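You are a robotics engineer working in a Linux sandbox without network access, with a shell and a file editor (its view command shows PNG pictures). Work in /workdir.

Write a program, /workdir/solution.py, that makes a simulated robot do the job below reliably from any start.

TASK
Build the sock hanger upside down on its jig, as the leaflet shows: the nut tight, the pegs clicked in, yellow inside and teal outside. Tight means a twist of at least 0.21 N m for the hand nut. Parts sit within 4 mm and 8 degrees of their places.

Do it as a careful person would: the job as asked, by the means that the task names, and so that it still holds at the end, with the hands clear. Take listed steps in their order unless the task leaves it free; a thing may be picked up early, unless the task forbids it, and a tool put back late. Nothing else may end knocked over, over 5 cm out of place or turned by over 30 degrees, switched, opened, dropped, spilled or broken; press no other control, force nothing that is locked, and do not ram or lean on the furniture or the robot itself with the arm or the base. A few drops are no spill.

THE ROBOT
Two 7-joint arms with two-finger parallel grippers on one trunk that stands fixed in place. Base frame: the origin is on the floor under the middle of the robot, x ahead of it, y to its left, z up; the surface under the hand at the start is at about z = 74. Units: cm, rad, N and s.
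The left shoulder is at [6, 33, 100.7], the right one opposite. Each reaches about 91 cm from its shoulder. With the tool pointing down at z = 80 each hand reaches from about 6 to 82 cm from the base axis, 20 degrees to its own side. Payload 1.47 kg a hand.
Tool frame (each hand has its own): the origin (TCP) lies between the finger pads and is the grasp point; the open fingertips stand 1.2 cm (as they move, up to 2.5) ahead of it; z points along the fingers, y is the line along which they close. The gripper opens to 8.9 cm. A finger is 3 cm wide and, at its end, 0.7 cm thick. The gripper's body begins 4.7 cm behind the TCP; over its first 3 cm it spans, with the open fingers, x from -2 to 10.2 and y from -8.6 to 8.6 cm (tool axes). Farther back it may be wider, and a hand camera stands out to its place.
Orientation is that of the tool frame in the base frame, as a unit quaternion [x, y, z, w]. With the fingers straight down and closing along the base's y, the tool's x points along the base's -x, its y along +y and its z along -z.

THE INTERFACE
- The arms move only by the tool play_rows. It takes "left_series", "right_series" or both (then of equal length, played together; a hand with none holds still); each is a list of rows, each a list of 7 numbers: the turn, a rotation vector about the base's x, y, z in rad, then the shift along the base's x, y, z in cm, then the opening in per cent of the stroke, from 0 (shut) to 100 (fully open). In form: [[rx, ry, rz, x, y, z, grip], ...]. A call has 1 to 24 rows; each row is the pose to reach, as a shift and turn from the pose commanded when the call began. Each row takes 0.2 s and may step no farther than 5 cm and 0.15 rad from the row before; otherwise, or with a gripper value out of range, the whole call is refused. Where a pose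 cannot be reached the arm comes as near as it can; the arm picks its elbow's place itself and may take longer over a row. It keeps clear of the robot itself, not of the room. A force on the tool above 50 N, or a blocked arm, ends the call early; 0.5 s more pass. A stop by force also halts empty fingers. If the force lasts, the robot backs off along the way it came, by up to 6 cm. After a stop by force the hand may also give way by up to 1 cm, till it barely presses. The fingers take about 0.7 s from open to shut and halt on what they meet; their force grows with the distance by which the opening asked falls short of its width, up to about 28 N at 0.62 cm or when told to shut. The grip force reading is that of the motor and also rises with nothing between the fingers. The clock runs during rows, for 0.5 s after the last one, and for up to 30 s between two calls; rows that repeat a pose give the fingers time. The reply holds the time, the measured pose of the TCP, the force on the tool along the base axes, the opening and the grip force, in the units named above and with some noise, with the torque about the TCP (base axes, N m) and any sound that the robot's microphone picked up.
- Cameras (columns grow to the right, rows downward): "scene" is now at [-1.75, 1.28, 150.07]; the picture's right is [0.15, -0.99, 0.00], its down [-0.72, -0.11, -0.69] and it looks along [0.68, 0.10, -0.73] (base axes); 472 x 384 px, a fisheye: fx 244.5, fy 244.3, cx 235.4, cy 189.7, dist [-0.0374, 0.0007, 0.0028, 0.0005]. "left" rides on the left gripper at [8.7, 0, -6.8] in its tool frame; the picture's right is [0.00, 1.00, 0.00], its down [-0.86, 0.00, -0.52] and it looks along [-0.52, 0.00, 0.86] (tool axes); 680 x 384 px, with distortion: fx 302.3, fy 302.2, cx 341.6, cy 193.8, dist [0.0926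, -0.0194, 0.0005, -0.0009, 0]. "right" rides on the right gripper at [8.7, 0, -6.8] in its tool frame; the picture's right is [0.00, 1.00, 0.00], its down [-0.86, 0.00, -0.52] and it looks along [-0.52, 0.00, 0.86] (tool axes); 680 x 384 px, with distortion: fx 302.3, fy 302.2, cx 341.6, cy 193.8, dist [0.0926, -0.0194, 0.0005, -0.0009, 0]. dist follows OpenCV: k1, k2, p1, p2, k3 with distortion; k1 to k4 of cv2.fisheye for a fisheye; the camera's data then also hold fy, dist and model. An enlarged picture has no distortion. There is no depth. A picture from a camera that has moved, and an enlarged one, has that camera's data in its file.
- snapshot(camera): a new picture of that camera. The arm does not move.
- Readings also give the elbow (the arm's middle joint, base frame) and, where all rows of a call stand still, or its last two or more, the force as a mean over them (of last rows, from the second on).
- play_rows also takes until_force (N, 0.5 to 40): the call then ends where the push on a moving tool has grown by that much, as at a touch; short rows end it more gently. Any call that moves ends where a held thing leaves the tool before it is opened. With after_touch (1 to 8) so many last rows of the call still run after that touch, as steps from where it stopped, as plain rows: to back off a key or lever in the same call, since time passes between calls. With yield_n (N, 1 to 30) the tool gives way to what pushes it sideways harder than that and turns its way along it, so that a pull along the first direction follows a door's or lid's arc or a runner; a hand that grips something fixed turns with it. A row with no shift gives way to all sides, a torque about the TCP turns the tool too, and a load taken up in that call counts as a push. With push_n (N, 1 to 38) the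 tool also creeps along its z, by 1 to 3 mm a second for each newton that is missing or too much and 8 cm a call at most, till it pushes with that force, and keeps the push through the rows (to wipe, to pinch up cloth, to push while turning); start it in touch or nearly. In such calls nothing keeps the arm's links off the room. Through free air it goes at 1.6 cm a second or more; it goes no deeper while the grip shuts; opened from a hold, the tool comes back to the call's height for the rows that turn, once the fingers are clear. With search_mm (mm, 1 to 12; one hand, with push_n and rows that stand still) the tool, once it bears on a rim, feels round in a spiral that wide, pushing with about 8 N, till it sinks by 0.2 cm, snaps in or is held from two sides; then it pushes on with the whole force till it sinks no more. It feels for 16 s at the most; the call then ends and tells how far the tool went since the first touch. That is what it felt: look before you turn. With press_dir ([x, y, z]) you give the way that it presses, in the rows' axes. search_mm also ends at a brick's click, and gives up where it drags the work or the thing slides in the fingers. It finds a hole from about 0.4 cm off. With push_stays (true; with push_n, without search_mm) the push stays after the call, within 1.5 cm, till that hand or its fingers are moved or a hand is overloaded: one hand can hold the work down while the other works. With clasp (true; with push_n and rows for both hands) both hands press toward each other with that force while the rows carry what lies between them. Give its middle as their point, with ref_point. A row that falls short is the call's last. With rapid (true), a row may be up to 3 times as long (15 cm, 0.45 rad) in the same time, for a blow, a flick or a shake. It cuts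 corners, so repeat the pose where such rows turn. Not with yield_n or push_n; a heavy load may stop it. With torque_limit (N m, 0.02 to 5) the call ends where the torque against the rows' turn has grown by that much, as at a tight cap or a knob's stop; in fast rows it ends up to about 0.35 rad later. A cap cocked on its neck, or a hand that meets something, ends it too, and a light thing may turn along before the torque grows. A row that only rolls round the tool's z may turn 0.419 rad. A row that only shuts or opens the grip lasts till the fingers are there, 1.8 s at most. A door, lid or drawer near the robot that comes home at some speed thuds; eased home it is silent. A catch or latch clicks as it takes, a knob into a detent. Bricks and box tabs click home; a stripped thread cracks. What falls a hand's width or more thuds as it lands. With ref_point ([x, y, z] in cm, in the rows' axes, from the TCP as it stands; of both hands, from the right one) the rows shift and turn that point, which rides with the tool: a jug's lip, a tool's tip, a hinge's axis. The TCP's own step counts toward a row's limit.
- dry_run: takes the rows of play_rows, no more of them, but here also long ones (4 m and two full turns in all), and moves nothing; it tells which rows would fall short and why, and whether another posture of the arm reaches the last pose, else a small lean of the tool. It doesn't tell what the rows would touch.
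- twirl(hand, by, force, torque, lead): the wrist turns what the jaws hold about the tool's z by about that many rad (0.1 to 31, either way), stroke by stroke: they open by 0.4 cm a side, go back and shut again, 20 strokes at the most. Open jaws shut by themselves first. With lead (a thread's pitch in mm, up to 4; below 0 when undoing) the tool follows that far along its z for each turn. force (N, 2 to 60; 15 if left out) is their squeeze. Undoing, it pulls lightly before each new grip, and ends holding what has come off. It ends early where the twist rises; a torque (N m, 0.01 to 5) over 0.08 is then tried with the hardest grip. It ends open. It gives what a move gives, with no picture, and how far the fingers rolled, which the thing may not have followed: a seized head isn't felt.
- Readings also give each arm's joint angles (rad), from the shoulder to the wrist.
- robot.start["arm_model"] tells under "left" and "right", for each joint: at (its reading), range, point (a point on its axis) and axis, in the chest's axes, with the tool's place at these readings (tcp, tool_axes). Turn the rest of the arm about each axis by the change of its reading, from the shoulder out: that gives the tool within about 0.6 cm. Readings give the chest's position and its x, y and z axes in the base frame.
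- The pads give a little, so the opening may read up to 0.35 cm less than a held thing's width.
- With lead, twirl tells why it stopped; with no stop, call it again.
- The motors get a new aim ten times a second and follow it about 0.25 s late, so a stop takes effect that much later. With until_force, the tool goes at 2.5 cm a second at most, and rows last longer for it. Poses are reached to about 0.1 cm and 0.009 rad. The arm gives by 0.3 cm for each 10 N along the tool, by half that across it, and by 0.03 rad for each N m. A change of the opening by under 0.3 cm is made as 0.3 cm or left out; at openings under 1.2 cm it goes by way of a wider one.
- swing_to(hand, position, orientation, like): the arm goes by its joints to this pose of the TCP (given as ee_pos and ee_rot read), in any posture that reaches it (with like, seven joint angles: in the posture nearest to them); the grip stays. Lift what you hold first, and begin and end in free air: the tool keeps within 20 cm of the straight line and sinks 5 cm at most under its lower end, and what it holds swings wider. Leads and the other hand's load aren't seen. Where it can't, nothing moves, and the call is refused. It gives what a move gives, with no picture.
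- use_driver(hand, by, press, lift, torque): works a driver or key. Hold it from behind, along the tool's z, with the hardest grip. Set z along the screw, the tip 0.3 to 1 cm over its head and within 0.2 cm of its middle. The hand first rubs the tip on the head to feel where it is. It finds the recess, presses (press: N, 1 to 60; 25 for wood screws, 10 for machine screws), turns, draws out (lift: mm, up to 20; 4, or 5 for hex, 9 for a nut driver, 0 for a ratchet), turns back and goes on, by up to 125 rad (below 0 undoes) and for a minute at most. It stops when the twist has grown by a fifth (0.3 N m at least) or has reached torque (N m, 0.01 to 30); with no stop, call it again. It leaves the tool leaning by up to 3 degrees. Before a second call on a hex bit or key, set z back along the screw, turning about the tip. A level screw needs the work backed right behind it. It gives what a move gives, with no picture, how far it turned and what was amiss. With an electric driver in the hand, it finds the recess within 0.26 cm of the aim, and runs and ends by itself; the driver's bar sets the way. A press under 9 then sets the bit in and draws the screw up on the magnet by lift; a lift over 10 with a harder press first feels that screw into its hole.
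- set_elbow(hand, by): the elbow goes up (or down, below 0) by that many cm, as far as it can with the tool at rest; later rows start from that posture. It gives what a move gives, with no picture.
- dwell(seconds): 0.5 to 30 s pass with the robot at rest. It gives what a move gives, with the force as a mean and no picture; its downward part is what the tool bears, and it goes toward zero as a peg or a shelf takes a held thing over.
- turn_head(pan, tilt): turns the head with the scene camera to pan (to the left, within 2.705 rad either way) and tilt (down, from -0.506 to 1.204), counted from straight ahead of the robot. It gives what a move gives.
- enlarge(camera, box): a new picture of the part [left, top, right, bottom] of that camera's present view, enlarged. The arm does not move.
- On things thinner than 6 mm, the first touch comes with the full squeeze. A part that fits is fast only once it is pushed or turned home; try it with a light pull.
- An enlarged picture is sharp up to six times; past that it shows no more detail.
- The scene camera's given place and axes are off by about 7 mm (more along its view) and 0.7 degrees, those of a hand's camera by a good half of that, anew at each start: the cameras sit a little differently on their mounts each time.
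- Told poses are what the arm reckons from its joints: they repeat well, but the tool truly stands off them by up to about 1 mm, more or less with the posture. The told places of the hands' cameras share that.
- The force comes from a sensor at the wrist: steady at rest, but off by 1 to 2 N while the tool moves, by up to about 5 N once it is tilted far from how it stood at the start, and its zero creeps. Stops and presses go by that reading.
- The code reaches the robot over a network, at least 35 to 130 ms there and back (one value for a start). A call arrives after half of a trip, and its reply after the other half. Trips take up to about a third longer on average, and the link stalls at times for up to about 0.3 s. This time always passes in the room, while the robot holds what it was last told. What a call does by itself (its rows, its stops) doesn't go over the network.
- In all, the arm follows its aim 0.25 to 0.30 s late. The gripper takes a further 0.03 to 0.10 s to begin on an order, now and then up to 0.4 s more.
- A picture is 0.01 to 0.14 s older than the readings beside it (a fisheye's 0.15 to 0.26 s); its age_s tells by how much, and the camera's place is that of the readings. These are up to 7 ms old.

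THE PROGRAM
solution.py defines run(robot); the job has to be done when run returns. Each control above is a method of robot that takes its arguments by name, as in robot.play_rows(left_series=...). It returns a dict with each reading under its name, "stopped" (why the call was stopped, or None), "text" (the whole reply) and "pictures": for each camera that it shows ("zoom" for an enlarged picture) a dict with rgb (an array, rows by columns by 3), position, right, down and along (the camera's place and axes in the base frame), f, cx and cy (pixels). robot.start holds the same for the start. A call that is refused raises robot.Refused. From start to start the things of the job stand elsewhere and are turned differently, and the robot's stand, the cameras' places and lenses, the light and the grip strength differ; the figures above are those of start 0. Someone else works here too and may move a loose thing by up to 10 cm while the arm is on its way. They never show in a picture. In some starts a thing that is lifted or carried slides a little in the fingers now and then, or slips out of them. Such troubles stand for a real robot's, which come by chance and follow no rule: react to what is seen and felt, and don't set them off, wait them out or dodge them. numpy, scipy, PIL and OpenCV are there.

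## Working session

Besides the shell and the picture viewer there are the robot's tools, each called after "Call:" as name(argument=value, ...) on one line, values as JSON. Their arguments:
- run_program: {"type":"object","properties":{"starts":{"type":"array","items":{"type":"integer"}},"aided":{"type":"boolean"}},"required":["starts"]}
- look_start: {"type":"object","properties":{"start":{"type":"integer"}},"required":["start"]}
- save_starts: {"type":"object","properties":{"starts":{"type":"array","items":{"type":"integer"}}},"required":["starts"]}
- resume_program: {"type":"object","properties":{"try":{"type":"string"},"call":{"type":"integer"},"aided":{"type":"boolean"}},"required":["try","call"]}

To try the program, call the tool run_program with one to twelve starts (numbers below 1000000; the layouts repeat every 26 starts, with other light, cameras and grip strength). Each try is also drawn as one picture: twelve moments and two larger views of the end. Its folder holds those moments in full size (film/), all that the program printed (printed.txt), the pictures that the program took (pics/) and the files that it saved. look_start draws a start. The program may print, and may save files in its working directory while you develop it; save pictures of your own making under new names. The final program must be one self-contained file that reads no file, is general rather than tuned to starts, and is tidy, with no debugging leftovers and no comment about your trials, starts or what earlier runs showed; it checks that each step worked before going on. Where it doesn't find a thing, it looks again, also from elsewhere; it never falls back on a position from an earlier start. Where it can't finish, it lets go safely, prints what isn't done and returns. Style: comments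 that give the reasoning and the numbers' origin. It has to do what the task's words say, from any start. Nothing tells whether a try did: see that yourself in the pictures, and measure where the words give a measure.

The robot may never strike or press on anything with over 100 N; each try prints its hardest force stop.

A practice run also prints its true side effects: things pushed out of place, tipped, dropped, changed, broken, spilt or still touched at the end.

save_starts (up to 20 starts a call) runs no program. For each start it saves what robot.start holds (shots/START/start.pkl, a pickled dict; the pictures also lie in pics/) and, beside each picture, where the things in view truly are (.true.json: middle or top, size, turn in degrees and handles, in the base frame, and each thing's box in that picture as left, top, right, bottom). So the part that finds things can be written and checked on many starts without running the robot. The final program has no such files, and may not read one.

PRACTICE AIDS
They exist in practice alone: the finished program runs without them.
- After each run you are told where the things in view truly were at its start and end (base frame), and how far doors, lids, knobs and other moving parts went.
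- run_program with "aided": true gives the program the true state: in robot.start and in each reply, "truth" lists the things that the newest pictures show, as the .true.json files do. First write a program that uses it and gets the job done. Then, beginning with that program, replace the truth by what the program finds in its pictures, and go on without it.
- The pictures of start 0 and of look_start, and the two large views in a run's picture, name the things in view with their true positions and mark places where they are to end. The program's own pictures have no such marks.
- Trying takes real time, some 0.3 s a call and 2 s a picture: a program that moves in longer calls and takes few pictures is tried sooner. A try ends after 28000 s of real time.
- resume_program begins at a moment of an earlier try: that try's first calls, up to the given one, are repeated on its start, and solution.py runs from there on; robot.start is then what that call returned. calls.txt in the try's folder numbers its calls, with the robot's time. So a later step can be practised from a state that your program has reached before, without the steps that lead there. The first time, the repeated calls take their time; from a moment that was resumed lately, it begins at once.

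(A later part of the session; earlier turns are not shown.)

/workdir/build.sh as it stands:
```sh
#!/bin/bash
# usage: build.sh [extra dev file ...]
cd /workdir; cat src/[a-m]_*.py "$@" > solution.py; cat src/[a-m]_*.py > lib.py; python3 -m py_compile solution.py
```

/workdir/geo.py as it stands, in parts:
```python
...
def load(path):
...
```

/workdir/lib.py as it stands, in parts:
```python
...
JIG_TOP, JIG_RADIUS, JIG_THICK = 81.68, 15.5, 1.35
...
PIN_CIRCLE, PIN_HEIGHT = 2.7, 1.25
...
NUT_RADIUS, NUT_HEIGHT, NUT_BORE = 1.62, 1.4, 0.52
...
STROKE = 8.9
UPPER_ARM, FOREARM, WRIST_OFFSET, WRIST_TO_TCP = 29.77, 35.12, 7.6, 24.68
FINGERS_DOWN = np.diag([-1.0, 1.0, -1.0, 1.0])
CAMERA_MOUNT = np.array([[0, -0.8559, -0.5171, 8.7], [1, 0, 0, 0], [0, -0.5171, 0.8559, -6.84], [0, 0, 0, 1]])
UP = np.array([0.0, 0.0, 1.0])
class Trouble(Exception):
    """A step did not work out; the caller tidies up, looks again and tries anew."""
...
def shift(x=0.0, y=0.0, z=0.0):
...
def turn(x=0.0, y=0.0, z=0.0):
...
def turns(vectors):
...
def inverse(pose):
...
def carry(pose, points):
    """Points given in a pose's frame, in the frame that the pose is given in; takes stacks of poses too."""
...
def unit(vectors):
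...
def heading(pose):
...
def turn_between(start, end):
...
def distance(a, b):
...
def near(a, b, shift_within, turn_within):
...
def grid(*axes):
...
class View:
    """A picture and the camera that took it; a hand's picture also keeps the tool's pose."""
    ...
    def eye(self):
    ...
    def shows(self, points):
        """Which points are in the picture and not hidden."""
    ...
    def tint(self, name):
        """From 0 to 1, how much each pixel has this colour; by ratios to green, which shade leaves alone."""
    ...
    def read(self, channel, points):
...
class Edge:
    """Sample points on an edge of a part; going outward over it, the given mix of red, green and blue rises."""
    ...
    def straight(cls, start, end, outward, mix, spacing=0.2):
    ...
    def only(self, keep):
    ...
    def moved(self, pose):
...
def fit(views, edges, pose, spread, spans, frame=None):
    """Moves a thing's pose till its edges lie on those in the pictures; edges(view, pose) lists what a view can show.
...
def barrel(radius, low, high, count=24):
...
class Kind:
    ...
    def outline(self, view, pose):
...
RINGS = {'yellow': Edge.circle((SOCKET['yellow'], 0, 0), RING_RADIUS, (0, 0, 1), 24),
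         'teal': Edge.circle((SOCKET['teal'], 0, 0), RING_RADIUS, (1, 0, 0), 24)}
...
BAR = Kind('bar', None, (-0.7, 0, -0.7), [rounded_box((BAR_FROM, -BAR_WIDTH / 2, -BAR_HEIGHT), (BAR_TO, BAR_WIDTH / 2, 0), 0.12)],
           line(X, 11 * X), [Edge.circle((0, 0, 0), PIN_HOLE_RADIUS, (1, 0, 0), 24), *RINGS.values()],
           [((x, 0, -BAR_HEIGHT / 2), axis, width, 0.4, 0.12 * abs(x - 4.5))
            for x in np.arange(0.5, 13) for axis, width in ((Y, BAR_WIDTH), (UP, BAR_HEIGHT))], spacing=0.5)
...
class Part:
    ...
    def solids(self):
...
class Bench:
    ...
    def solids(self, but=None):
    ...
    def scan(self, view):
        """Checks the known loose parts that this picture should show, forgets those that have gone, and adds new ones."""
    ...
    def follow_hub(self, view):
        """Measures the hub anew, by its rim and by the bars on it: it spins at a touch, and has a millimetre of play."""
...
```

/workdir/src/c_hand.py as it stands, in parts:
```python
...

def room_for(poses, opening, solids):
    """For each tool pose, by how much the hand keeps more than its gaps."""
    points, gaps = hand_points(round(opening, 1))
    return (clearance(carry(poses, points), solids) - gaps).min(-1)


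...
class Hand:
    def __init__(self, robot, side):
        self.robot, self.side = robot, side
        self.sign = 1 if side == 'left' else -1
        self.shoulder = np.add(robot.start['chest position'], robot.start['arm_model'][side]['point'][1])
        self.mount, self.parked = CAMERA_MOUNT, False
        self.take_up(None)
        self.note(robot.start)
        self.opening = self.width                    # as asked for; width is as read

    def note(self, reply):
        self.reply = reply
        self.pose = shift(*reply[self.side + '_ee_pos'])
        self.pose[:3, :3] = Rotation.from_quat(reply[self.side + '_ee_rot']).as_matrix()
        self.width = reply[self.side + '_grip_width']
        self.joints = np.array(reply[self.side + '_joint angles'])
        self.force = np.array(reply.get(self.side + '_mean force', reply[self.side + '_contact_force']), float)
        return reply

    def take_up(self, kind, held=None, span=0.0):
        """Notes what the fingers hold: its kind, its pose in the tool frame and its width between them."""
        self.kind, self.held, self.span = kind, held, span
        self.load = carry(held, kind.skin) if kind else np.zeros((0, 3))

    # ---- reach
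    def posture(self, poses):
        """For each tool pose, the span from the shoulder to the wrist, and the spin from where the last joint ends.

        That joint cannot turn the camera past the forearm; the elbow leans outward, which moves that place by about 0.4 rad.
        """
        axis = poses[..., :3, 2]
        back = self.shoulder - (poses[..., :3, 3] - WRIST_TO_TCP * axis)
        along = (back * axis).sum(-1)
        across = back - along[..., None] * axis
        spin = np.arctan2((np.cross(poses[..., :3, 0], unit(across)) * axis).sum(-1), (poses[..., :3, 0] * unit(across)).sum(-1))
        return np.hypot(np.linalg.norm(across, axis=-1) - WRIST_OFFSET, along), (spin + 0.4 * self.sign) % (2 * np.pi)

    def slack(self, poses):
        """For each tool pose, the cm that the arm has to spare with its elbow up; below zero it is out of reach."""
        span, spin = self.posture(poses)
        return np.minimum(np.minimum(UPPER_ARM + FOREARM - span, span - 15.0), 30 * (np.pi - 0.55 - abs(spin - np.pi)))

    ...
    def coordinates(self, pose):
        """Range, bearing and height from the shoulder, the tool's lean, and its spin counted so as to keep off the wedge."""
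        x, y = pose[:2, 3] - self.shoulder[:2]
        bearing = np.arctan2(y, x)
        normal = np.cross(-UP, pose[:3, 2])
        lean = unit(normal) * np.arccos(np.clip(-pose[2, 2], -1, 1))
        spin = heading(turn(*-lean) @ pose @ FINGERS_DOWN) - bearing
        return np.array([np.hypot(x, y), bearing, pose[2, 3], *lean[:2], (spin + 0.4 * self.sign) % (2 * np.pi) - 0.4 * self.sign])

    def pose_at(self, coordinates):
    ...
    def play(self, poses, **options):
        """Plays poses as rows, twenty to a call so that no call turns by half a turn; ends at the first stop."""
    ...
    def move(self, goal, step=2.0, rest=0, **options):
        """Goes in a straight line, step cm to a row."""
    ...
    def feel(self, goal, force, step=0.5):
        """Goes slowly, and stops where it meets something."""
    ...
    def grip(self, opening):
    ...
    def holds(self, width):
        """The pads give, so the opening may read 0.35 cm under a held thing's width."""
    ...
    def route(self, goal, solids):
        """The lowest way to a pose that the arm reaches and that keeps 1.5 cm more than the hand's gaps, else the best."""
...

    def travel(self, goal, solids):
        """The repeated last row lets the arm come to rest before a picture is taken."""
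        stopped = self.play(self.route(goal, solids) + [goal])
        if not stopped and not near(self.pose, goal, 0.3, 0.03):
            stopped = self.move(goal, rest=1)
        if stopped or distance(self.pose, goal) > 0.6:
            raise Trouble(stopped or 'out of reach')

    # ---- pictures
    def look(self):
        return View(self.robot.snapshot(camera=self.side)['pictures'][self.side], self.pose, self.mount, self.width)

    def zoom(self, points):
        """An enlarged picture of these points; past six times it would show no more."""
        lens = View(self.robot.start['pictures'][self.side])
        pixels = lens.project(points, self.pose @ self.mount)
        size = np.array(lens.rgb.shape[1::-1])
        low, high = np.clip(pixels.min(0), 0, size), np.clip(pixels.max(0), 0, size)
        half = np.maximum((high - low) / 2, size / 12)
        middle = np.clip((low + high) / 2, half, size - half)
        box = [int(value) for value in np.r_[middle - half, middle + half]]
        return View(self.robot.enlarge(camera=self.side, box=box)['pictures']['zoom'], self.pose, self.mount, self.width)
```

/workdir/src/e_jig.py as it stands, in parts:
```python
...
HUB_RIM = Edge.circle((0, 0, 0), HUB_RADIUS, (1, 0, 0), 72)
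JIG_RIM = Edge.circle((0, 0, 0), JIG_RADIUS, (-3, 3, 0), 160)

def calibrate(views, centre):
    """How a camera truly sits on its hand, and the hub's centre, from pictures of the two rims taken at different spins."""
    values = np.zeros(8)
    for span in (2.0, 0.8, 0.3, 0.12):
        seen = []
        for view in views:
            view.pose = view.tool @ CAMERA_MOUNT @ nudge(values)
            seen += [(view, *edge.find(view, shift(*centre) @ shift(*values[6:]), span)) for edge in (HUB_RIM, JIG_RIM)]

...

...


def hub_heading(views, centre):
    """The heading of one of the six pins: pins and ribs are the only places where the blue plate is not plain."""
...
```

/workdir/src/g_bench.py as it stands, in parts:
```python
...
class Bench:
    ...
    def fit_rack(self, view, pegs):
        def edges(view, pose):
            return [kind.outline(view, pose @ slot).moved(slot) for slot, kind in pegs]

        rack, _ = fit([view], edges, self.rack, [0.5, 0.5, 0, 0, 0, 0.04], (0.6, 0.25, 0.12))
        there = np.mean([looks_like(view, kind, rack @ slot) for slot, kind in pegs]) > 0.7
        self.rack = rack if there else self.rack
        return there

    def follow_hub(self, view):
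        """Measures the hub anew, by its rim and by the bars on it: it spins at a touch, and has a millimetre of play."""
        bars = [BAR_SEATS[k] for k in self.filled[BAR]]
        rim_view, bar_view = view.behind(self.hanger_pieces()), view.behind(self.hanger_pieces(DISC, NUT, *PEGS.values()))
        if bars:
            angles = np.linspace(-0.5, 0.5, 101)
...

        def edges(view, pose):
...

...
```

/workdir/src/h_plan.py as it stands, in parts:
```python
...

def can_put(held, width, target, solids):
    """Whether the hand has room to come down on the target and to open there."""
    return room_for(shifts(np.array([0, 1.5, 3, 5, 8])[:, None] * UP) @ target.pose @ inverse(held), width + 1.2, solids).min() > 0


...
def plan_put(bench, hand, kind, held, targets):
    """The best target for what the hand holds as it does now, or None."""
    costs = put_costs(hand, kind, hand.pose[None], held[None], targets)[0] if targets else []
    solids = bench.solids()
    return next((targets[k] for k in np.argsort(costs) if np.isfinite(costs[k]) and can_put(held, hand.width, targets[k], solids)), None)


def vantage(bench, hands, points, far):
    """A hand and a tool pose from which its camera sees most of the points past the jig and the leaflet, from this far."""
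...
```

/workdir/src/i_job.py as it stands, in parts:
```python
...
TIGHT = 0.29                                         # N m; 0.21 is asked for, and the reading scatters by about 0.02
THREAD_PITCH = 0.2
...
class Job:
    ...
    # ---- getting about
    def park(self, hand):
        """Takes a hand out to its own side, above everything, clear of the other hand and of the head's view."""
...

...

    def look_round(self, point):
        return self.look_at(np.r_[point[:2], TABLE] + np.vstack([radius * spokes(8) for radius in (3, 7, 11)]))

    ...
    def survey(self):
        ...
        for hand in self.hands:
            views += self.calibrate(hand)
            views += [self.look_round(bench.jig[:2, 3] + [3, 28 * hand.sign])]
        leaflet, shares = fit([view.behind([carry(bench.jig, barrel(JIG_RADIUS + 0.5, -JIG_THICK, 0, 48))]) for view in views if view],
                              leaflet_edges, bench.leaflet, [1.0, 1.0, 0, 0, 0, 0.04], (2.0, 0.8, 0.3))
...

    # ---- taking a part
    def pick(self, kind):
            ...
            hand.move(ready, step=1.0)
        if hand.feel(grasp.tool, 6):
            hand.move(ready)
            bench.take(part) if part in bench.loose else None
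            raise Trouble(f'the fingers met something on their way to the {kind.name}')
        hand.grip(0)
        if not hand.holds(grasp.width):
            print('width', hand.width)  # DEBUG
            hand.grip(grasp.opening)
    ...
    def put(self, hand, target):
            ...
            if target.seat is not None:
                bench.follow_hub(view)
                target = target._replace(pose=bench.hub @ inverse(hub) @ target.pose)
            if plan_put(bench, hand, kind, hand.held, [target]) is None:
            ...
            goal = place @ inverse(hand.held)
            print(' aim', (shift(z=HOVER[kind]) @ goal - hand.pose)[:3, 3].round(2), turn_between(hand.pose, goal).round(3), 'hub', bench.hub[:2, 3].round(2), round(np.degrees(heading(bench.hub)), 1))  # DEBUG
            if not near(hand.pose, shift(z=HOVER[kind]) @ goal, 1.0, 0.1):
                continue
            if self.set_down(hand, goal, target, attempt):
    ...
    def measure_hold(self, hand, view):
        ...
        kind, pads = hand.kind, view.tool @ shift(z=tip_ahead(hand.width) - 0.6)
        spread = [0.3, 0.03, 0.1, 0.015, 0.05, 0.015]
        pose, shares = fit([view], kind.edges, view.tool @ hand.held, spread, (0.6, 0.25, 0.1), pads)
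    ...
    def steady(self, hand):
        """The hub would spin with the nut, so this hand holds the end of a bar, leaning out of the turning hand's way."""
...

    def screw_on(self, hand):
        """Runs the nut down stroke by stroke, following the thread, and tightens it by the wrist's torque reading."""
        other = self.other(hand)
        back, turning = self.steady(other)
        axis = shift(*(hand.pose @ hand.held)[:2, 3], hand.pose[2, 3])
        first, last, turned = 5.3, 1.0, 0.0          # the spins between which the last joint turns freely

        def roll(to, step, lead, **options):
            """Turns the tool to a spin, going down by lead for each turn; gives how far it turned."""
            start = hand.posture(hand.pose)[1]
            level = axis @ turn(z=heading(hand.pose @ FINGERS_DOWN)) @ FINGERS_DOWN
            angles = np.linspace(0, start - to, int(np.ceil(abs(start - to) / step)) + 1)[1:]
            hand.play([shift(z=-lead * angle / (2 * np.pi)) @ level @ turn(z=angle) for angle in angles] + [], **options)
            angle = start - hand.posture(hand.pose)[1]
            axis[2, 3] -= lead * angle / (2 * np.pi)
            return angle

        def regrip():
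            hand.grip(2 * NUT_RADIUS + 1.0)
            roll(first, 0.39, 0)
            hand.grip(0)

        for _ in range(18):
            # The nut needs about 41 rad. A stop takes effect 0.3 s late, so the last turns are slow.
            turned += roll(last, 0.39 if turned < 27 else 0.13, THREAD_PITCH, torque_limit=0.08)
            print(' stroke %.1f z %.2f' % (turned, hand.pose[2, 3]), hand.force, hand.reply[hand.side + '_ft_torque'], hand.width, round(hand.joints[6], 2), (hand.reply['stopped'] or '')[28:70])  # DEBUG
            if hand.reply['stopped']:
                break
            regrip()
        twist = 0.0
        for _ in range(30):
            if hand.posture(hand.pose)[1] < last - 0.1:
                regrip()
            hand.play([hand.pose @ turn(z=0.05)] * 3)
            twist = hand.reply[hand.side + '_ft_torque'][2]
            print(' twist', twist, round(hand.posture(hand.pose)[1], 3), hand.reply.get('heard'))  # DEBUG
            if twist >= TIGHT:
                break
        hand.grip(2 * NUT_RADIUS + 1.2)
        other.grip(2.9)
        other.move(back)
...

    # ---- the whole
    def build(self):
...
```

```bash
cd /workdir && python3 - <<'E'
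import re
def sub(f,a,b,n=1):
    s=open('src/'+f).read(); assert s.count(a)>=1,(f,a); assert n==0 or s.count(a)==n,(f,a,s.count(a)); open('src/'+f,'w').write(s.replace(a,b))
def between(f,a,b,new):
    s=open('src/'+f).read(); i=s.index(a); j=s.index(b,i) if b else len(s); open('src/'+f,'w').write(s[:i]+new+s[j:])
open('ed.py','w').write('''def sub(f,a,b,n=1):
    s=open('src/'+f).read(); assert s.count(a)>=1,(f,a); assert n==0 or s.count(a)==n,(f,a,s.count(a)); open('src/'+f,'w').write(s.replace(a,b))
def between(f,a,b,new):
    s=open('src/'+f).read(); i=s.index(a); j=s.index(b,i) if b else len(s); open('src/'+f,'w').write(s[:i]+new+s[j:])
''')
# ---- hand
sub('c_hand.py',"self.mount, self.parked = CAMERA_MOUNT, False\n","self.mount, self.parked, self.sag = CAMERA_MOUNT, False, 0.0\n")
sub('c_hand.py',"self.pose = shift(*reply[self.side + '_ee_pos'])","self.pose = shift(*reply[self.side + '_ee_pos']) @ shift(z=-self.sag)")
sub('c_hand.py','''    # ---- reach
''','''    def correct_height(self, view, sag):
        """The tool truly stands a millimetre or two off its told height; this takes in what a picture shows of that."""
        self.sag += sag
        for pose in (self.pose, view.pose, view.tool):
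            pose[2, 3] -= sag

    # ---- reach
''')
sub('c_hand.py',"""        That joint cannot turn the camera past the forearm; the elbow leans outward, which moves that place by about 0.4 rad.
""","""        That joint cannot turn the camera past the forearm; an elbow that leans moves that place by up to 0.4 rad.
""")
sub('c_hand.py',"(spin + 0.4 * self.sign) % (2 * np.pi)\n","spin % (2 * np.pi)\n")
sub('c_hand.py',"(spin + 0.4 * self.sign) % (2 * np.pi) - 0.4 * self.sign])","spin % (2 * np.pi)])")
sub('c_hand.py',"its spin counted so as to keep off the wedge","its spin from the last joint's end")
sub('c_hand.py',"np.pi - 0.55 - abs","np.pi - 0.5 - abs")
between('c_hand.py','    def travel(self','    # ---- pictures','''    def travel(self, goal, solids):
        """The repeated last row lets the arm come to rest before a picture is taken."""
        stopped = self.play(self.route(goal, solids) + [goal])
        if not stopped:
            self.raise_elbow()
        if not stopped and not near(self.pose, goal, 0.3, 0.03):
            stopped = self.move(goal, rest=1)
        if stopped or distance(self.pose, goal) > 0.6:
            raise Trouble(stopped or 'a pose is out of reach')

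    def raise_elbow(self):
        """The arm lets its elbow drift to the side, which costs reach and shifts the last joint's end."""
        wrist = self.pose[:3, 3] - WRIST_TO_TCP * self.pose[:3, 2]
        if abs((self.reply[self.side + '_elbow'] - self.shoulder) @ unit(np.cross(UP, wrist - self.shoulder))) > 9:
            self.note(self.robot.set_elbow(hand=self.side, by=20))

    @property
    def wound_up(self):
        """Whether the shoulder's first and third joints have turned against each other, toward their ends."""
        return abs(self.joints[2]) > 1.5

    def unwind(self):
        """Only at the parking place, since the tool may swing 20 cm wide; the angles are those of a flat posture there."""
        like = [-1.0, -0.5, 0.0, 2.27, 0.0, 1.4, self.joints[6]]
        self.note(self.robot.swing_to(hand=self.side, position=self.reply[self.side + '_ee_pos'],
                                      orientation=self.reply[self.side + '_ee_rot'], like=[float(angle) for angle in like]))

''')
between('c_hand.py','    def zoom(self',None,'''    def calibrate(self):
        """Finds how the camera truly sits on the hand, by the dark outline of the wide open fingers."""
        picture = self.robot.snapshot(camera=self.side)['pictures'][self.side]
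        view = View(picture)
        view.pose = CAMERA_MOUNT
        # The mounts are said to be off by about 0.4 cm, more along the view, and 0.4 degrees.
        seen, shares = fit([view], lambda view, pose: FINGER_EDGES, np.eye(4), [0.25, 0.25, 0.45, 0.005, 0.005, 0.005],
                           (1.0, 0.4, 0.15, 0.08), CAMERA_MOUNT)
        print('fingers', self.side, shares.round(2))  # DEBUG
        if shares.mean() < 0.7:
            raise Trouble(f'the {self.side} camera does not show the fingers clearly')
        self.mount = inverse(seen) @ CAMERA_MOUNT
        return View(picture, self.pose, self.mount, self.width)
''')
sub('c_hand.py','''def room_for(''','''# A wide open finger's outline: the pad's tip and far side, the finger's tip and back, and its rib; y counts from the pad.
FINGER_EDGES = [Edge.straight(np.multiply(start, [1, side, 1]), np.multiply(end, [1, side, 1]), np.multiply(outward, [1, side, 1]), (0.5, 0.5, 0.5), 0.12)
                .moved(shift(y=side * (STROKE - 0.01) / 2)) for side in (-1, 1) for start, end, outward in (
                    ((1.1, 0, 1.03), (-1.1, 0, 1.03), (0, 0, 1)), ((-1.45, 0, 0.5), (-1.45, 0, -2.2), (-1, 0, 0)),
                    ((1.5, 0.3, 1.02), (1.5, 0.6, 1.02), (0, 0, 1)), ((1.5, 0.76, 0.7), (1.5, 0.76, -0.6), (0, 1, 0)),
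                    ((0.9, 1.3, -1.3), (0.9, 1.3, -2.3), (0, 1, 0)))]


def room_for(''')
# ---- jig
between('e_jig.py','def calibrate(','def hub_heading','''def rims(view, pose):
    """The edge of the jig's opening, and that of its plate where the plate's side is turned away."""
    outward = ((carry(pose, JIG_RIM.points) - view.eye) * (JIG_RIM.outward @ pose[:3, :3].T)).sum(1) > 0
    return [edge.only(view.shows(carry(pose, edge.points))) for edge in (HUB_RIM, JIG_RIM.only(outward))]


''')
between('e_jig.py','def hub_heading',None,'''def hub_heading(view, centre):
    """The heading of one of the six pins: pins and ribs are the only places where the blue plate is not plain."""
    marks = np.vstack([grid([3.8, 4.0, 4.2, 4.4], [-0.9, -0.7, 0.7, 0.9], [0.3, 0.6, 0.9]),
                       barrel(0.3, 0.4, PIN_HEIGHT - 0.15, 12) + PIN_CIRCLE * X])
    angles = np.arange(720) * np.pi / 360
    blue = cv2.GaussianBlur(view.logs[2], (0, 0), 0.04 * view.focal[0] / np.linalg.norm(view.eye - centre))
    steep = np.hypot(*np.gradient(blue)) * cv2.erode((view.tint('blue') > 0.5).astype(np.float32), np.ones((7, 7)))
    score = view.read(steep, carry(shift(*centre) @ turns(angles[:, None] * UP), marks)).mean(1)
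    return angles[gaussian_filter1d(score.reshape(6, 120).sum(0), 3, mode='wrap').argmax()]


''')
between('g_bench.py','        def edges(view, pose):\n            found = [BAR.outline',None,'''        def edges(view, pose):
            found = [edge.moved(seat) for seat in bars for edge in (BAR.outline(view, pose @ seat), *RINGS.values())]
            found = [edge.only(bar_view.shows(carry(pose, edge.points)) & (np.linalg.norm(edge.points[:, :2], axis=1) > 5)) for edge in found]
            return found + rims(rim_view, pose)

        start = self.jig @ turn(z=heading(self.hub))
        hub, _ = fit([view], edges, start, [0.2, 0.2, 0.12, 0, 0, 0.05 if bars else 0], (0.5, 0.2, 0.12))
        self.hub = shift(z=JIG_TOP - hub[2, 3]) @ hub
        return hub[2, 3] - JIG_TOP
''')
sub('g_bench.py','''it spins at a touch, and has a millimetre of play."""''','''it spins at a touch, and has a millimetre of play.

        Gives how much too high it seemed to be.
        """''')
E
cat > c4.py <<'E'
from dev import *
import glob
class R:
    def __init__(s,r): s.start=r
    def snapshot(s,camera): return s.start
for d in sorted(glob.glob('shots/*'),key=lambda d:int(d[6:])):
    r=pickle.load(open(d+'/start.pkl','rb'))
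    for s in ('left','right'):
        h=Hand(R(r),s)
        try: h.calibrate()
        except Trouble as t: print(t)
        m=inverse(CAMERA_MOUNT)@h.mount; print(d,m[:3,3],np.degrees(turn_between(np.eye(4),m)))
E
./build.sh rec.py && python3 c4.py | paste - - | cut -c1-170 | awk 'NR<9 || /0\.[0-6][0-9]? .*shots/'
```

```text
fingers left [1. 1. 1. 1. 1. 1. 1. 1.]	shots/0 [ 0.162 -0.011 -0.311] [0.142 0.22  0.333]
fingers right [1.   1.   1.   1.   1.   0.94 1.   1.  ]	shots/0 [-0.077  0.25   0.509] [ 0.001 -0.183 -0.148]
fingers left [0.95 1.   1.   1.   1.   1.   1.   1.  ]	shots/1 [ 0.076 -0.329 -0.027] [ 0.165  0.014 -0.297]
fingers right [1.   1.   1.   1.   1.   0.95 1.   1.  ]	shots/1 [0.128 0.412 0.208] [-0.16   0.025 -0.044]
fingers left [1. 1. 1. 1. 1. 1. 1. 1.]	shots/2 [ 0.23   0.219 -0.059] [-0.014  0.112 -0.162]
fingers right [1. 1. 1. 1. 1. 1. 1. 1.]	shots/2 [ 0.239 -0.019  0.646] [ 0.06   0.064 -0.167]
fingers left [1. 1. 1. 1. 1. 1. 1. 1.]	shots/3 [-0.071 -0.275 -0.258] [ 0.205 -0.011 -0.06 ]
fingers right [0.95 1.   1.   1.   1.   0.95 1.   1.  ]	shots/3 [0.202 0.509 0.057] [-0.104  0.121  0.295]
fingers right [1.  1.  1.  0.4 0.8 1.  1.  1. ]	shots/13 [0.411 0.318 0.286] [-0.066 -0.011 -0.407]
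```

```bash
cd /workdir && python3 - <<'E'
from ed import *
f='i_job.py'
between(f,'    def park(self','    def look_round','''    def park(self, hand, solids=()):
        """Takes a hand out to its own side, above everything, clear of the other hand and of the head's view."""
        if not hand.parked:
            spin = np.clip(hand.coordinates(hand.pose)[5], 1.2, 5.0)
            hand.travel(hand.pose_at([33, hand.sign * 1.0, 105, 0, 0, spin]), [*(self.bench.solids() if self.bench else []), *solids])
            hand.parked = True
            if abs(hand.joints[2]) > 0.7:
                hand.unwind()

    def go(self, hand, pose):
        self.park(self.other(hand))
        if hand.wound_up and not hand.kind:
            self.park(hand)
        hand.parked = False
        hand.travel(pose, self.bench.solids())

    def look_at(self, points, far=34):
        """A picture of these points, with what it shows taken in; None if no hand gets there."""
        hand, pose = vantage(self.bench, self.hands, points, far)
        if hand is None:
            return None
        hand.opening = 3.0
        try:
            self.go(hand, pose)
        except Trouble as trouble:
            print('No picture from there:', trouble)
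            return None
        view = hand.look()
        self.bench.scan(view)
        return view

''')
sub(f,'''            views += self.calibrate(hand)
            views += [self.look_round(bench.jig[:2, 3] + [3, 28 * hand.sign])]
''','''            views += [self.measure_jig(hand), self.look_round(bench.jig[:2, 3] + [3, 28 * hand.sign])]
''')
between(f,'    def calibrate(self','    # ---- taking a part','''    def measure_jig(self, hand):
        """Looks down on the hub, with the bright plate behind the fingers: for this hand's camera, the jig's place and the pins."""
        bench = self.bench
        reach, bearing, z = hand.coordinates(bench.jig)[:3]
        hand.opening = STROKE
        for spin in sorted((1.0, 2.0, 3.1, 4.2, 5.2), key=lambda spin: abs(spin - hand.coordinates(hand.pose)[5])):
            poses = [hand.pose_at([reach, bearing, z, lean * np.sin(bearing), -lean * np.cos(bearing), spin]) @ shift(z=-back)
                     for lean in (0, 0.15, 0.3, 0.45, 0.6) for back in (11, 15)]
            free = [pose for pose in poses if hand.slack(pose) > 1 and room_for(pose[None], STROKE, bench.solids())[0] > 3]
            if not free:
                continue
            self.go(hand, free[0])
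            view = hand.calibrate()
            if view is None:
                continue
            jig, shares = fit([view], rims, bench.jig, [2, 2, 0.15, 0, 0, 0], (2.0, 0.8, 0.3, 0.12))
            print('jig', hand.side, jig[:3, 3].round(2), shares.round(2))  # DEBUG
            if shares.min() > 0.4:
                hand.correct_height(view, jig[2, 3] - JIG_TOP)
                centre = np.r_[jig[:2, 3], JIG_TOP]
                bench.leaflet = shift(*centre - bench.jig[:3, 3]) @ bench.leaflet        # the head's camera errs alike for both
                bench.jig = shift(*centre)
                bench.hub = bench.jig @ turn(z=hub_heading(view, centre))
                print('heading', round(np.degrees(heading(bench.hub)), 1), (inverse(CAMERA_MOUNT) @ hand.mount)[:3, 3].round(2))  # DEBUG
                return view
        raise Trouble(f'the {hand.side} hand gets no clear view of the hub')

''')
sub('c_hand.py','''        print('fingers', self.side, shares.round(2))  # DEBUG
        if shares.mean() < 0.7:
            raise Trouble(f'the {self.side} camera does not show the fingers clearly')
''','''        if shares.mean() < 0.7:
            return None
''')
sub('c_hand.py','''by the dark outline of the wide open fingers."""''','''by the dark outline of the wide open fingers; gives the view, or None."""''')
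sub(f,'''        if hand.feel(grasp.tool, 6):
            hand.move(ready)
''','''        if hand.feel(grasp.tool, 6) and distance(hand.pose, grasp.tool) > 0.35:
            hand.move(ready)
''')
sub(f,'''        hand.grip(0)
        if not hand.holds(grasp.width):
            print('width\'''','''        if hand.reply['stopped']:
            hand.move(shift(z=0.2) @ hand.pose)      # a fingertip has grazed the table
        hand.grip(0)
        if not hand.holds(grasp.width):
            print('width\'''')
sub(f,'''                bench.follow_hub(view)
                target = target._replace''','''                hand.correct_height(view, bench.follow_hub(view))
                target = target._replace''')
sub(f,"round(np.degrees(heading(bench.hub)), 1))  # DEBUG\n            if not near","round(np.degrees(heading(bench.hub)), 1), 'sag %.2f' % hand.sag)  # DEBUG\n            if not near")
sub(f,"spread = [0.3, 0.03, 0.1, 0.015, 0.05, 0.015]","spread = [0.4, 0.03, 0.2, 0.015, 0.05, 0.015]")
sub(f,'''        bench.follow_hub(view)
        pose = bench.hub''','''        hand.correct_height(view, bench.follow_hub(view))
        pose = bench.hub''')
sub(f,"round(np.degrees(heading(bench.hub)), 1))  # DEBUG\n\n    # ---- the nut","round(np.degrees(heading(bench.hub)), 1), 'sag %.2f' % hand.sag)  # DEBUG\n\n    # ---- the nut")
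sub('h_plan.py','def can_put(held, width, target, solids):','def can_put(held, width, target, solids, least=0.0):')
sub('h_plan.py','width + 1.2, solids).min() > 0','width + 1.2, solids).min() > least')
sub('h_plan.py','can_put(held, hand.width, targets[k], solids)), None)','can_put(held, hand.span, targets[k], solids, -0.22)), None)')
sub('h_plan.py','''"""The best target for what the hand holds as it does now, or None."""''','''"""The best target for what the hand holds as it does now, or None; the fingers' gap may be used up for that."""''')
between(f,'    def screw_on(self','    # ---- the whole','''    def screw_on(self, hand):
        """Runs the nut down stroke by stroke, following the thread, and tightens it by the wrist's torque reading."""
        other = self.other(hand)
        back, turning = self.steady(other)
        axis = shift(*(hand.pose @ hand.held)[:2, 3], hand.pose[2, 3])
        first, last, turned = 5.4, 0.9, 0.0          # the spins between which the last joint turns freely

        def roll(to, step, lead, **options):
            """Turns the tool to a spin about the stud, going down by lead for each turn; gives how far it turned."""
            start = hand.posture(hand.pose)[1]
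            upright = axis @ turn(z=heading(hand.pose @ FINGERS_DOWN)) @ FINGERS_DOWN
            tool = hand.pose if lead else upright
            angles = np.linspace(0, start - to, int(np.ceil(abs(start - to) / step)) + 1)[1:]
            hand.play([axis @ shift(z=-lead * angle / (2 * np.pi)) @ turn(z=-angle) @ inverse(axis) @ tool for angle in angles], **options)
            angle = start - hand.posture(hand.pose)[1]
            axis[2, 3] -= lead * angle / (2 * np.pi)
            return angle

        def regrip():
            hand.grip(2 * NUT_RADIUS + 1.0)
            roll(first, 0.39, 0)
            zero = hand.twist
            hand.grip(0)
            return zero

        for _ in range(18):
            # The nut needs about 41 rad. A stop takes effect 0.3 s late, so the last turns are slow.
            turned += roll(last, 0.14 if not turned or turned > 30 else 0.39, THREAD_PITCH, torque_limit=0.08)
            print(' stroke %.1f z %.2f' % (turned, hand.pose[2, 3]), hand.force, hand.reply[hand.side + '_ft_torque'], hand.width, round(hand.joints[6], 2), (hand.reply['stopped'] or '')[28:70])  # DEBUG
            if hand.reply['stopped']:
                break
            zero = regrip()
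        zero = regrip()
        twist = 0.0
        for _ in range(30):
            if hand.posture(hand.pose)[1] < last:
                zero = regrip()
            hand.play([hand.pose @ turn(z=np.clip((TIGHT + 0.02 - twist) / 1.5, 0.02, 0.08))] * 3)
            twist = hand.twist - zero
            print(' twist', twist, zero, round(hand.posture(hand.pose)[1], 3), hand.reply.get('heard'))  # DEBUG
            if twist >= TIGHT:
                break
        hand.grip(2 * NUT_RADIUS + 1.2)
        other.grip(2.9)
        other.move(back)
        self.park(other, turning)

''')
sub('c_hand.py',"        return reply\n","        self.twist = reply[self.side + '_ft_torque'][2]\n        return reply\n")
E
./build.sh rec.py; python3 - <<'E'
import pickle,glob
for d in sorted(glob.glob('/workdir/runs/01[0-5]*')):
    try: L=pickle.load(open(d+'/log.pkl','rb'))
    except Exception as e: print(d,e); continue
    ks=set()
    for n,k,r in L: ks|=set(r)
    print(d,len(L),[k for k in ks if 'mean' in k or 'torq' in k or 'went' in k or 'heard' in k])
E
```

```text
/workdir/runs/010_start0 3 ['left_ft_torque', 'right_ft_torque']
/workdir/runs/011_start0 36 ['right_mean force', 'left_ft_torque', 'the right tool went since the first touch', 'right_ft_torque', 'left_mean force']
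/workdir/runs/012_start0 38 ['right_mean force', 'left_ft_torque', 'right_ft_torque', 'left_mean force']
/workdir/runs/013_start0 62 ['right_mean force', 'left_ft_torque', 'right_ft_torque', 'left_mean force']
/workdir/runs/014_start0 93 ['right_mean force', 'left_ft_torque', 'the right tool went since the first touch', 'heard', 'right_ft_torque', 'left_mean force']
/workdir/runs/015_start0 13 ['left_ft_torque', 'right_ft_torque']
```

Call:
run_program(starts=[0,1], aided=true)

```text
start 0: the program ran to its end; ended at 304 s after 170 calls; force stops 0; side effects: sd arm is still touched; picture: runs/018_start0/film.png
truly, at the start (base frame, cm): hanger arm middle [38.6, 21.5, 74.7], turned 85.0 degrees; hanger arm middle [47.0, 23.8, 74.7], turned -94.0 degrees; hanger arm middle [70.8, 32.1, 74.7], turned 86.0 degrees; hanger arm middle [52.3, 34.4, 74.7], turned 106.0 degrees; hanger arm middle [63.0, 35.4, 74.7], turned 103.0 degrees; hanger arm middle [58.3, 20.6, 74.7], turned 142.0 degrees; locking disc middle [80.6, -34.9, 74.8], turned 52.0 degrees; hand nut middle [63.2, -19.8, 74.7], turned -114.0 degrees; yellow swivel peg middle [42.6, -17.7, 78.3], turned -110.0 degrees; yellow swivel peg middle [41.0, -21.9, 78.3], turned -110.0 degrees; yellow swivel peg middle [39.5, -26.1, 78.3], turned -110.0 degrees; yellow swivel peg middle [46.5, -19.1, 78.3], turned -110.0 degrees; yellow swivel peg middle [45.0, -23.3, 78.3], turned -110.0 degrees; yellow swivel peg middle [43.4, -27.6, 78.3], turned -110.0 degrees; teal swivel peg middle [50.5, -20.6, 78.3], turned -110.0 degrees; teal swivel peg middle [48.9, -24.8, 78.3], turned -110.0 degrees
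truly, at the end (base frame, cm): hanger arm middle [43.4, -5.3, 82.4], turned -149.0 degrees; hanger arm middle [50.9, -9.8, 82.4], turned -90.0 degrees; hanger arm middle [58.8, 3.3, 82.4], turned 29.0 degrees; hanger arm middle [58.6, -5.5, 82.4], turned -30.0 degrees; hanger arm middle [43.5, 3.7, 82.4], turned 149.0 degrees; hanger arm middle [51.0, 7.9, 82.4], turned 91.0 degrees; locking disc middle [51.0, -0.9, 83.9], turned 79.0 degrees; hand nut middle [51.0, -0.9, 86.5], turned -176.0 degrees; yellow swivel peg middle [42.6, -17.7, 78.3], turned -110.0 degrees; yellow swivel peg middle [41.0, -21.9, 78.3], turned -110.0 degrees; yellow swivel peg middle [39.5, -26.1, 78.3], turned -110.0 degrees; yellow swivel peg middle [46.5, -19.1, 78.3], turned -110.0 degrees; yellow swivel peg middle [45.0, -23.3, 78.3], turned -110.0 degrees; yellow swivel peg middle [43.4, -27.6, 78.3], turned -110.0 degrees; teal swivel peg middle [50.5, -20.6, 78.3], turned -110.0 degrees; teal swivel peg middle [48.9, -24.8, 78.3], turned -110.0 degrees
7 sag -0.13
 down 0.03 [ 0.2 -0.9  1.6] None
 after True [51.02 -0.99] 29.8 sag -0.14
pick bar left [52.22 34.35 74.7 ] 105.1 lean 0.00 open 2.9 cost 0.0 seat 5 t 216.6
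 hold [-0.02 -0.01 -0.01] [-0.001  0.001  0.   ] [0.95 1.   0.86 1.  ] False 1.21
 aim [-0.07 -0.05  0.03] [ 0.007 -0.001 -0.001] hub [50.94 -0.96] 29.7 sag -0.07
 down 0.02 [ 0.4 -1.1  3.6] None
 after True [50.97 -0.93] 29.7 sag -0.07
pick disc right [ 80.55 -34.89  74.8 ] -0.0 lean 0.30 open 4.7 cost 0.4 seat 0 t 252.1
 hold [-0.06 -0.    0.06] [-0.002  0.012 -0.   ] [1.   0.88] True 2.97
 aim [ 0.08 -0.09  0.07] [-0.006  0.012  0.011] hub [50.97 -1.07] 30.0 sag -0.06
 down 0.02 [-0.2 -0.1  1.8] None
 after True [50.96 -1.07] 30.0 sag -0.03
pick nut right [ 63.13 -19.79  74.7 ] -0.0 lean 0.00 open 4.9 cost 0.0 seat 0 t 275.9
 hold [-0.11 -0.    0.15] [-0.     0.027  0.001] [1. 1.] False 3.28
 aim [0.09 0.05 0.16] [-0.002  0.029  0.005] hub [50.95 -1.04] 30.2 sag -0.01
 down 1.09 [-0.3  0.   0.3] None
 stroke 1.6 z 88.66 [ 0.   1.9 -0.2] [-0.01, 0.03, 0.03] 3.28 2.13 
Traceback (most recent call last):
  File "solution.py", line 1634, in run
    try: _run(robot)
         ~~~~^^^^^^^
  File "solution.py", line 1616, in run
    Job(robot).build()
    ~~~~~~~~~~~~~~~~^^
  File "solution.py", line 1603, in build
    self.transfer(kind)
    ~~~~~~~~~~~~~^^^^^^
  File "solution.py", line 1511, in transfer
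    self.screw_on(hand)
    ~~~~~~~~~~~~~^^^^^^
  File "solution.py", line 1580, in screw_on
    zero = regrip()
  File "solution.py", line 1569, in regrip
    roll(first, 0.39, 0)
    ~~~~^^^^^^^^^^^^^^^^
  File "solution.py", line 1562, in roll
    hand.play([axis @ shift(z=-lead * angle / (2 * np.pi)) @ turn(z=-angle) @ inverse(axis) @ tool for angle in angles], **options)
    ~~~~~~~~~^^^^^^^^^^^^^^^^^^^^^^^^^^^^^^^^^^^^^^^^^^^^^^^^^^^^^^^^^^^^^^^^^^^^^^^^^^^^^^^^^^^^^^^^^^^^^^^^^^^^^^^^^^^^^^^^^^^^^^
  File "solution.py", line 495, in play
    self.note(self.robot.play_rows(**{self.side + '_series': self.rows(poses[first:first + 20])}, **options))
              ~~~~~~~~~~~~~~~~~~~~^^^^^^^^^^^^^^^^^^^^^^^^^^^^^^^^^^^^^^^^^^^^^^^^^^^^^^^^^^^^^^^^^^^^^^^^^^
  File "solution.py", line 1629, in g
    r=f(**k); s.log.append((name,k,r)); return r
Refused: row 1 steps farther than a row can; nothing moved

start 1: the program ran to its end; ended at 270 s after 156 calls; force stops 0; side effects: sd arm is still touched; picture: runs/018_start1/film.png
truly, at the start (base frame, cm): hanger arm middle [33.1, 18.4, 74.7], turned -118.0 degrees; hanger arm middle [68.1, 25.6, 74.7], turned 115.0 degrees; hanger arm middle [38.5, 37.1, 74.7], turned 39.0 degrees; hanger arm middle [48.5, 18.8, 74.7], turned 116.0 degrees; hanger arm middle [65.9, -16.5, 74.7], turned -86.0 degrees; hanger arm middle [47.8, 34.0, 74.7], turned 101.0 degrees; locking disc middle [56.5, -28.2, 74.8], turned 112.0 degrees; hand nut middle [62.4, -38.7, 74.7], turned -105.0 degrees; yellow swivel peg middle [33.4, -21.0, 78.3], turned -97.0 degrees; yellow swivel peg middle [32.8, -25.4, 78.3], turned -97.0 degrees; yellow swivel peg middle [32.3, -29.9, 78.3], turned -97.0 degrees; yellow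 swivel peg middle [37.6, -21.5, 78.3], turned -97.0 degrees; yellow swivel peg middle [37.0, -25.9, 78.3], turned -97.0 degrees; yellow swivel peg middle [36.4, -30.4, 78.3], turned -97.0 degrees; teal swivel peg middle [41.7, -22.0, 78.3], turned -97.0 degrees; teal swivel peg middle [41.2, -26.5, 78.3], turned -97.0 degrees
truly, at the end (base frame, cm): hanger arm middle [38.2, -5.2, 82.4], turned -153.0 degrees; hanger arm middle [53.7, 3.2, 82.4], turned 30.0 degrees; hanger arm middle [53.6, -5.6, 82.4], turned -30.0 degrees; hanger arm middle [46.1, 7.7, 82.4], turned 90.0 degrees; hanger arm middle [45.9, -10.0, 82.4], turned -90.0 degrees; hanger arm middle [38.6, 3.7, 82.4], turned 146.0 degrees; locking disc middle [46.0, -1.2, 83.9], turned 141.0 degrees; hand nut middle [46.0, -1.1, 86.6], turned -75.0 degrees; yellow swivel peg middle [33.4, -21.0, 78.3], turned -97.0 degrees; yellow swivel peg middle [32.8, -25.4, 78.3], turned -97.0 degrees; yellow swivel peg middle [32.3, -29.9, 78.3], turned -97.0 degrees; yellow swivel peg middle [37.6, -21.5, 78.3], turned -97.0 degrees; yellow swivel peg middle [37.0, -25.9, 78.3], turned -97.0 degrees; yellow swivel peg middle [36.4, -30.4, 78.3], turned -97.0 degrees; teal swivel peg middle [41.7, -22.0, 78.3], turned -97.0 degrees; teal swivel peg middle [41.2, -26.5, 78.3], turned -97.0 degrees
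4] hub [45.93 -1.06] 29.2 sag 0.03
 down 0.06 [-0.2  0.2  0.5] None
 after True [45.94 -1.06] 29.4 sag 0.06
pick bar left [33.02 18.34 74.7 ] -118.2 lean 0.00 open 2.9 cost 0.0 seat 3 t 194.9
 hold [ 0.05 -0.    0.02] [ 0.001 -0.003  0.002] [1.   1.   0.71] True 1.2
 aim [ 0.07 -0.05  0.07] [-0.001 -0.006  0.007] hub [45.96 -1.02] 29.4 sag 0.09
 down 0.01 [-0.4 -0.3  0.7] None
 after True [45.95 -1.02] 29.4 sag 0.09
pick disc right [ 56.42 -28.21  74.8 ] 0.0 lean 0.00 open 4.7 cost 0.0 seat 0 t 222.7
 hold [-0.07  0.    0.06] [ 0.002  0.016 -0.   ] [1. 1.] True 2.96
 aim [ 0.05 -0.1   0.03] [ 0.017  0.009 -0.003] hub [45.94 -1.06] 29.2 sag 0.04
 down -0.01 [0.4 0.1 0.8] None
 after True [45.95 -1.05] 29.3 sag 0.06
pick nut right [ 62.41 -38.79  74.7 ] 0.0 lean 0.00 open 4.9 cost 0.0 seat 0 t 244.8
 hold [-0.16 -0.    0.08] [ 0.001  0.032 -0.   ] [1. 1.] False 3.33
 aim [ 0.11 -0.19  0.05] [ 0.025  0.016 -0.002] hub [45.97 -1.06] 29.3 sag 0.03
 down 1.14 [0.8 1.  0.4] None
 stroke 0.5 z 88.63 [0.7 1.  0.1] [-0.05, 0.09, 0.03] 3.33 2.25 
Traceback (most recent call last):
  File "solution.py", line 1634, in run
    try: _run(robot)
         ~~~~^^^^^^^
  File "solution.py", line 1616, in run
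    Job(robot).build()
    ~~~~~~~~~~~~~~~~^^
  File "solution.py", line 1603, in build
    self.transfer(kind)
    ~~~~~~~~~~~~~^^^^^^
  File "solution.py", line 1511, in transfer
    self.screw_on(hand)
    ~~~~~~~~~~~~~^^^^^^
  File "solution.py", line 1580, in screw_on
    zero = regrip()
  File "solution.py", line 1569, in regrip
    roll(first, 0.39, 0)
    ~~~~^^^^^^^^^^^^^^^^
  File "solution.py", line 1562, in roll
    hand.play([axis @ shift(z=-lead * angle / (2 * np.pi)) @ turn(z=-angle) @ inverse(axis) @ tool for angle in angles], **options)
    ~~~~~~~~~^^^^^^^^^^^^^^^^^^^^^^^^^^^^^^^^^^^^^^^^^^^^^^^^^^^^^^^^^^^^^^^^^^^^^^^^^^^^^^^^^^^^^^^^^^^^^^^^^^^^^^^^^^^^^^^^^^^^^^
  File "solution.py", line 495, in play
    self.note(self.robot.play_rows(**{self.side + '_series': self.rows(poses[first:first + 20])}, **options))
              ~~~~~~~~~~~~~~~~~~~~^^^^^^^^^^^^^^^^^^^^^^^^^^^^^^^^^^^^^^^^^^^^^^^^^^^^^^^^^^^^^^^^^^^^^^^^^^
  File "solution.py", line 1629, in g
    r=f(**k); s.log.append((name,k,r)); return r
Refused: row 1 steps farther than a row can; nothing moved
```

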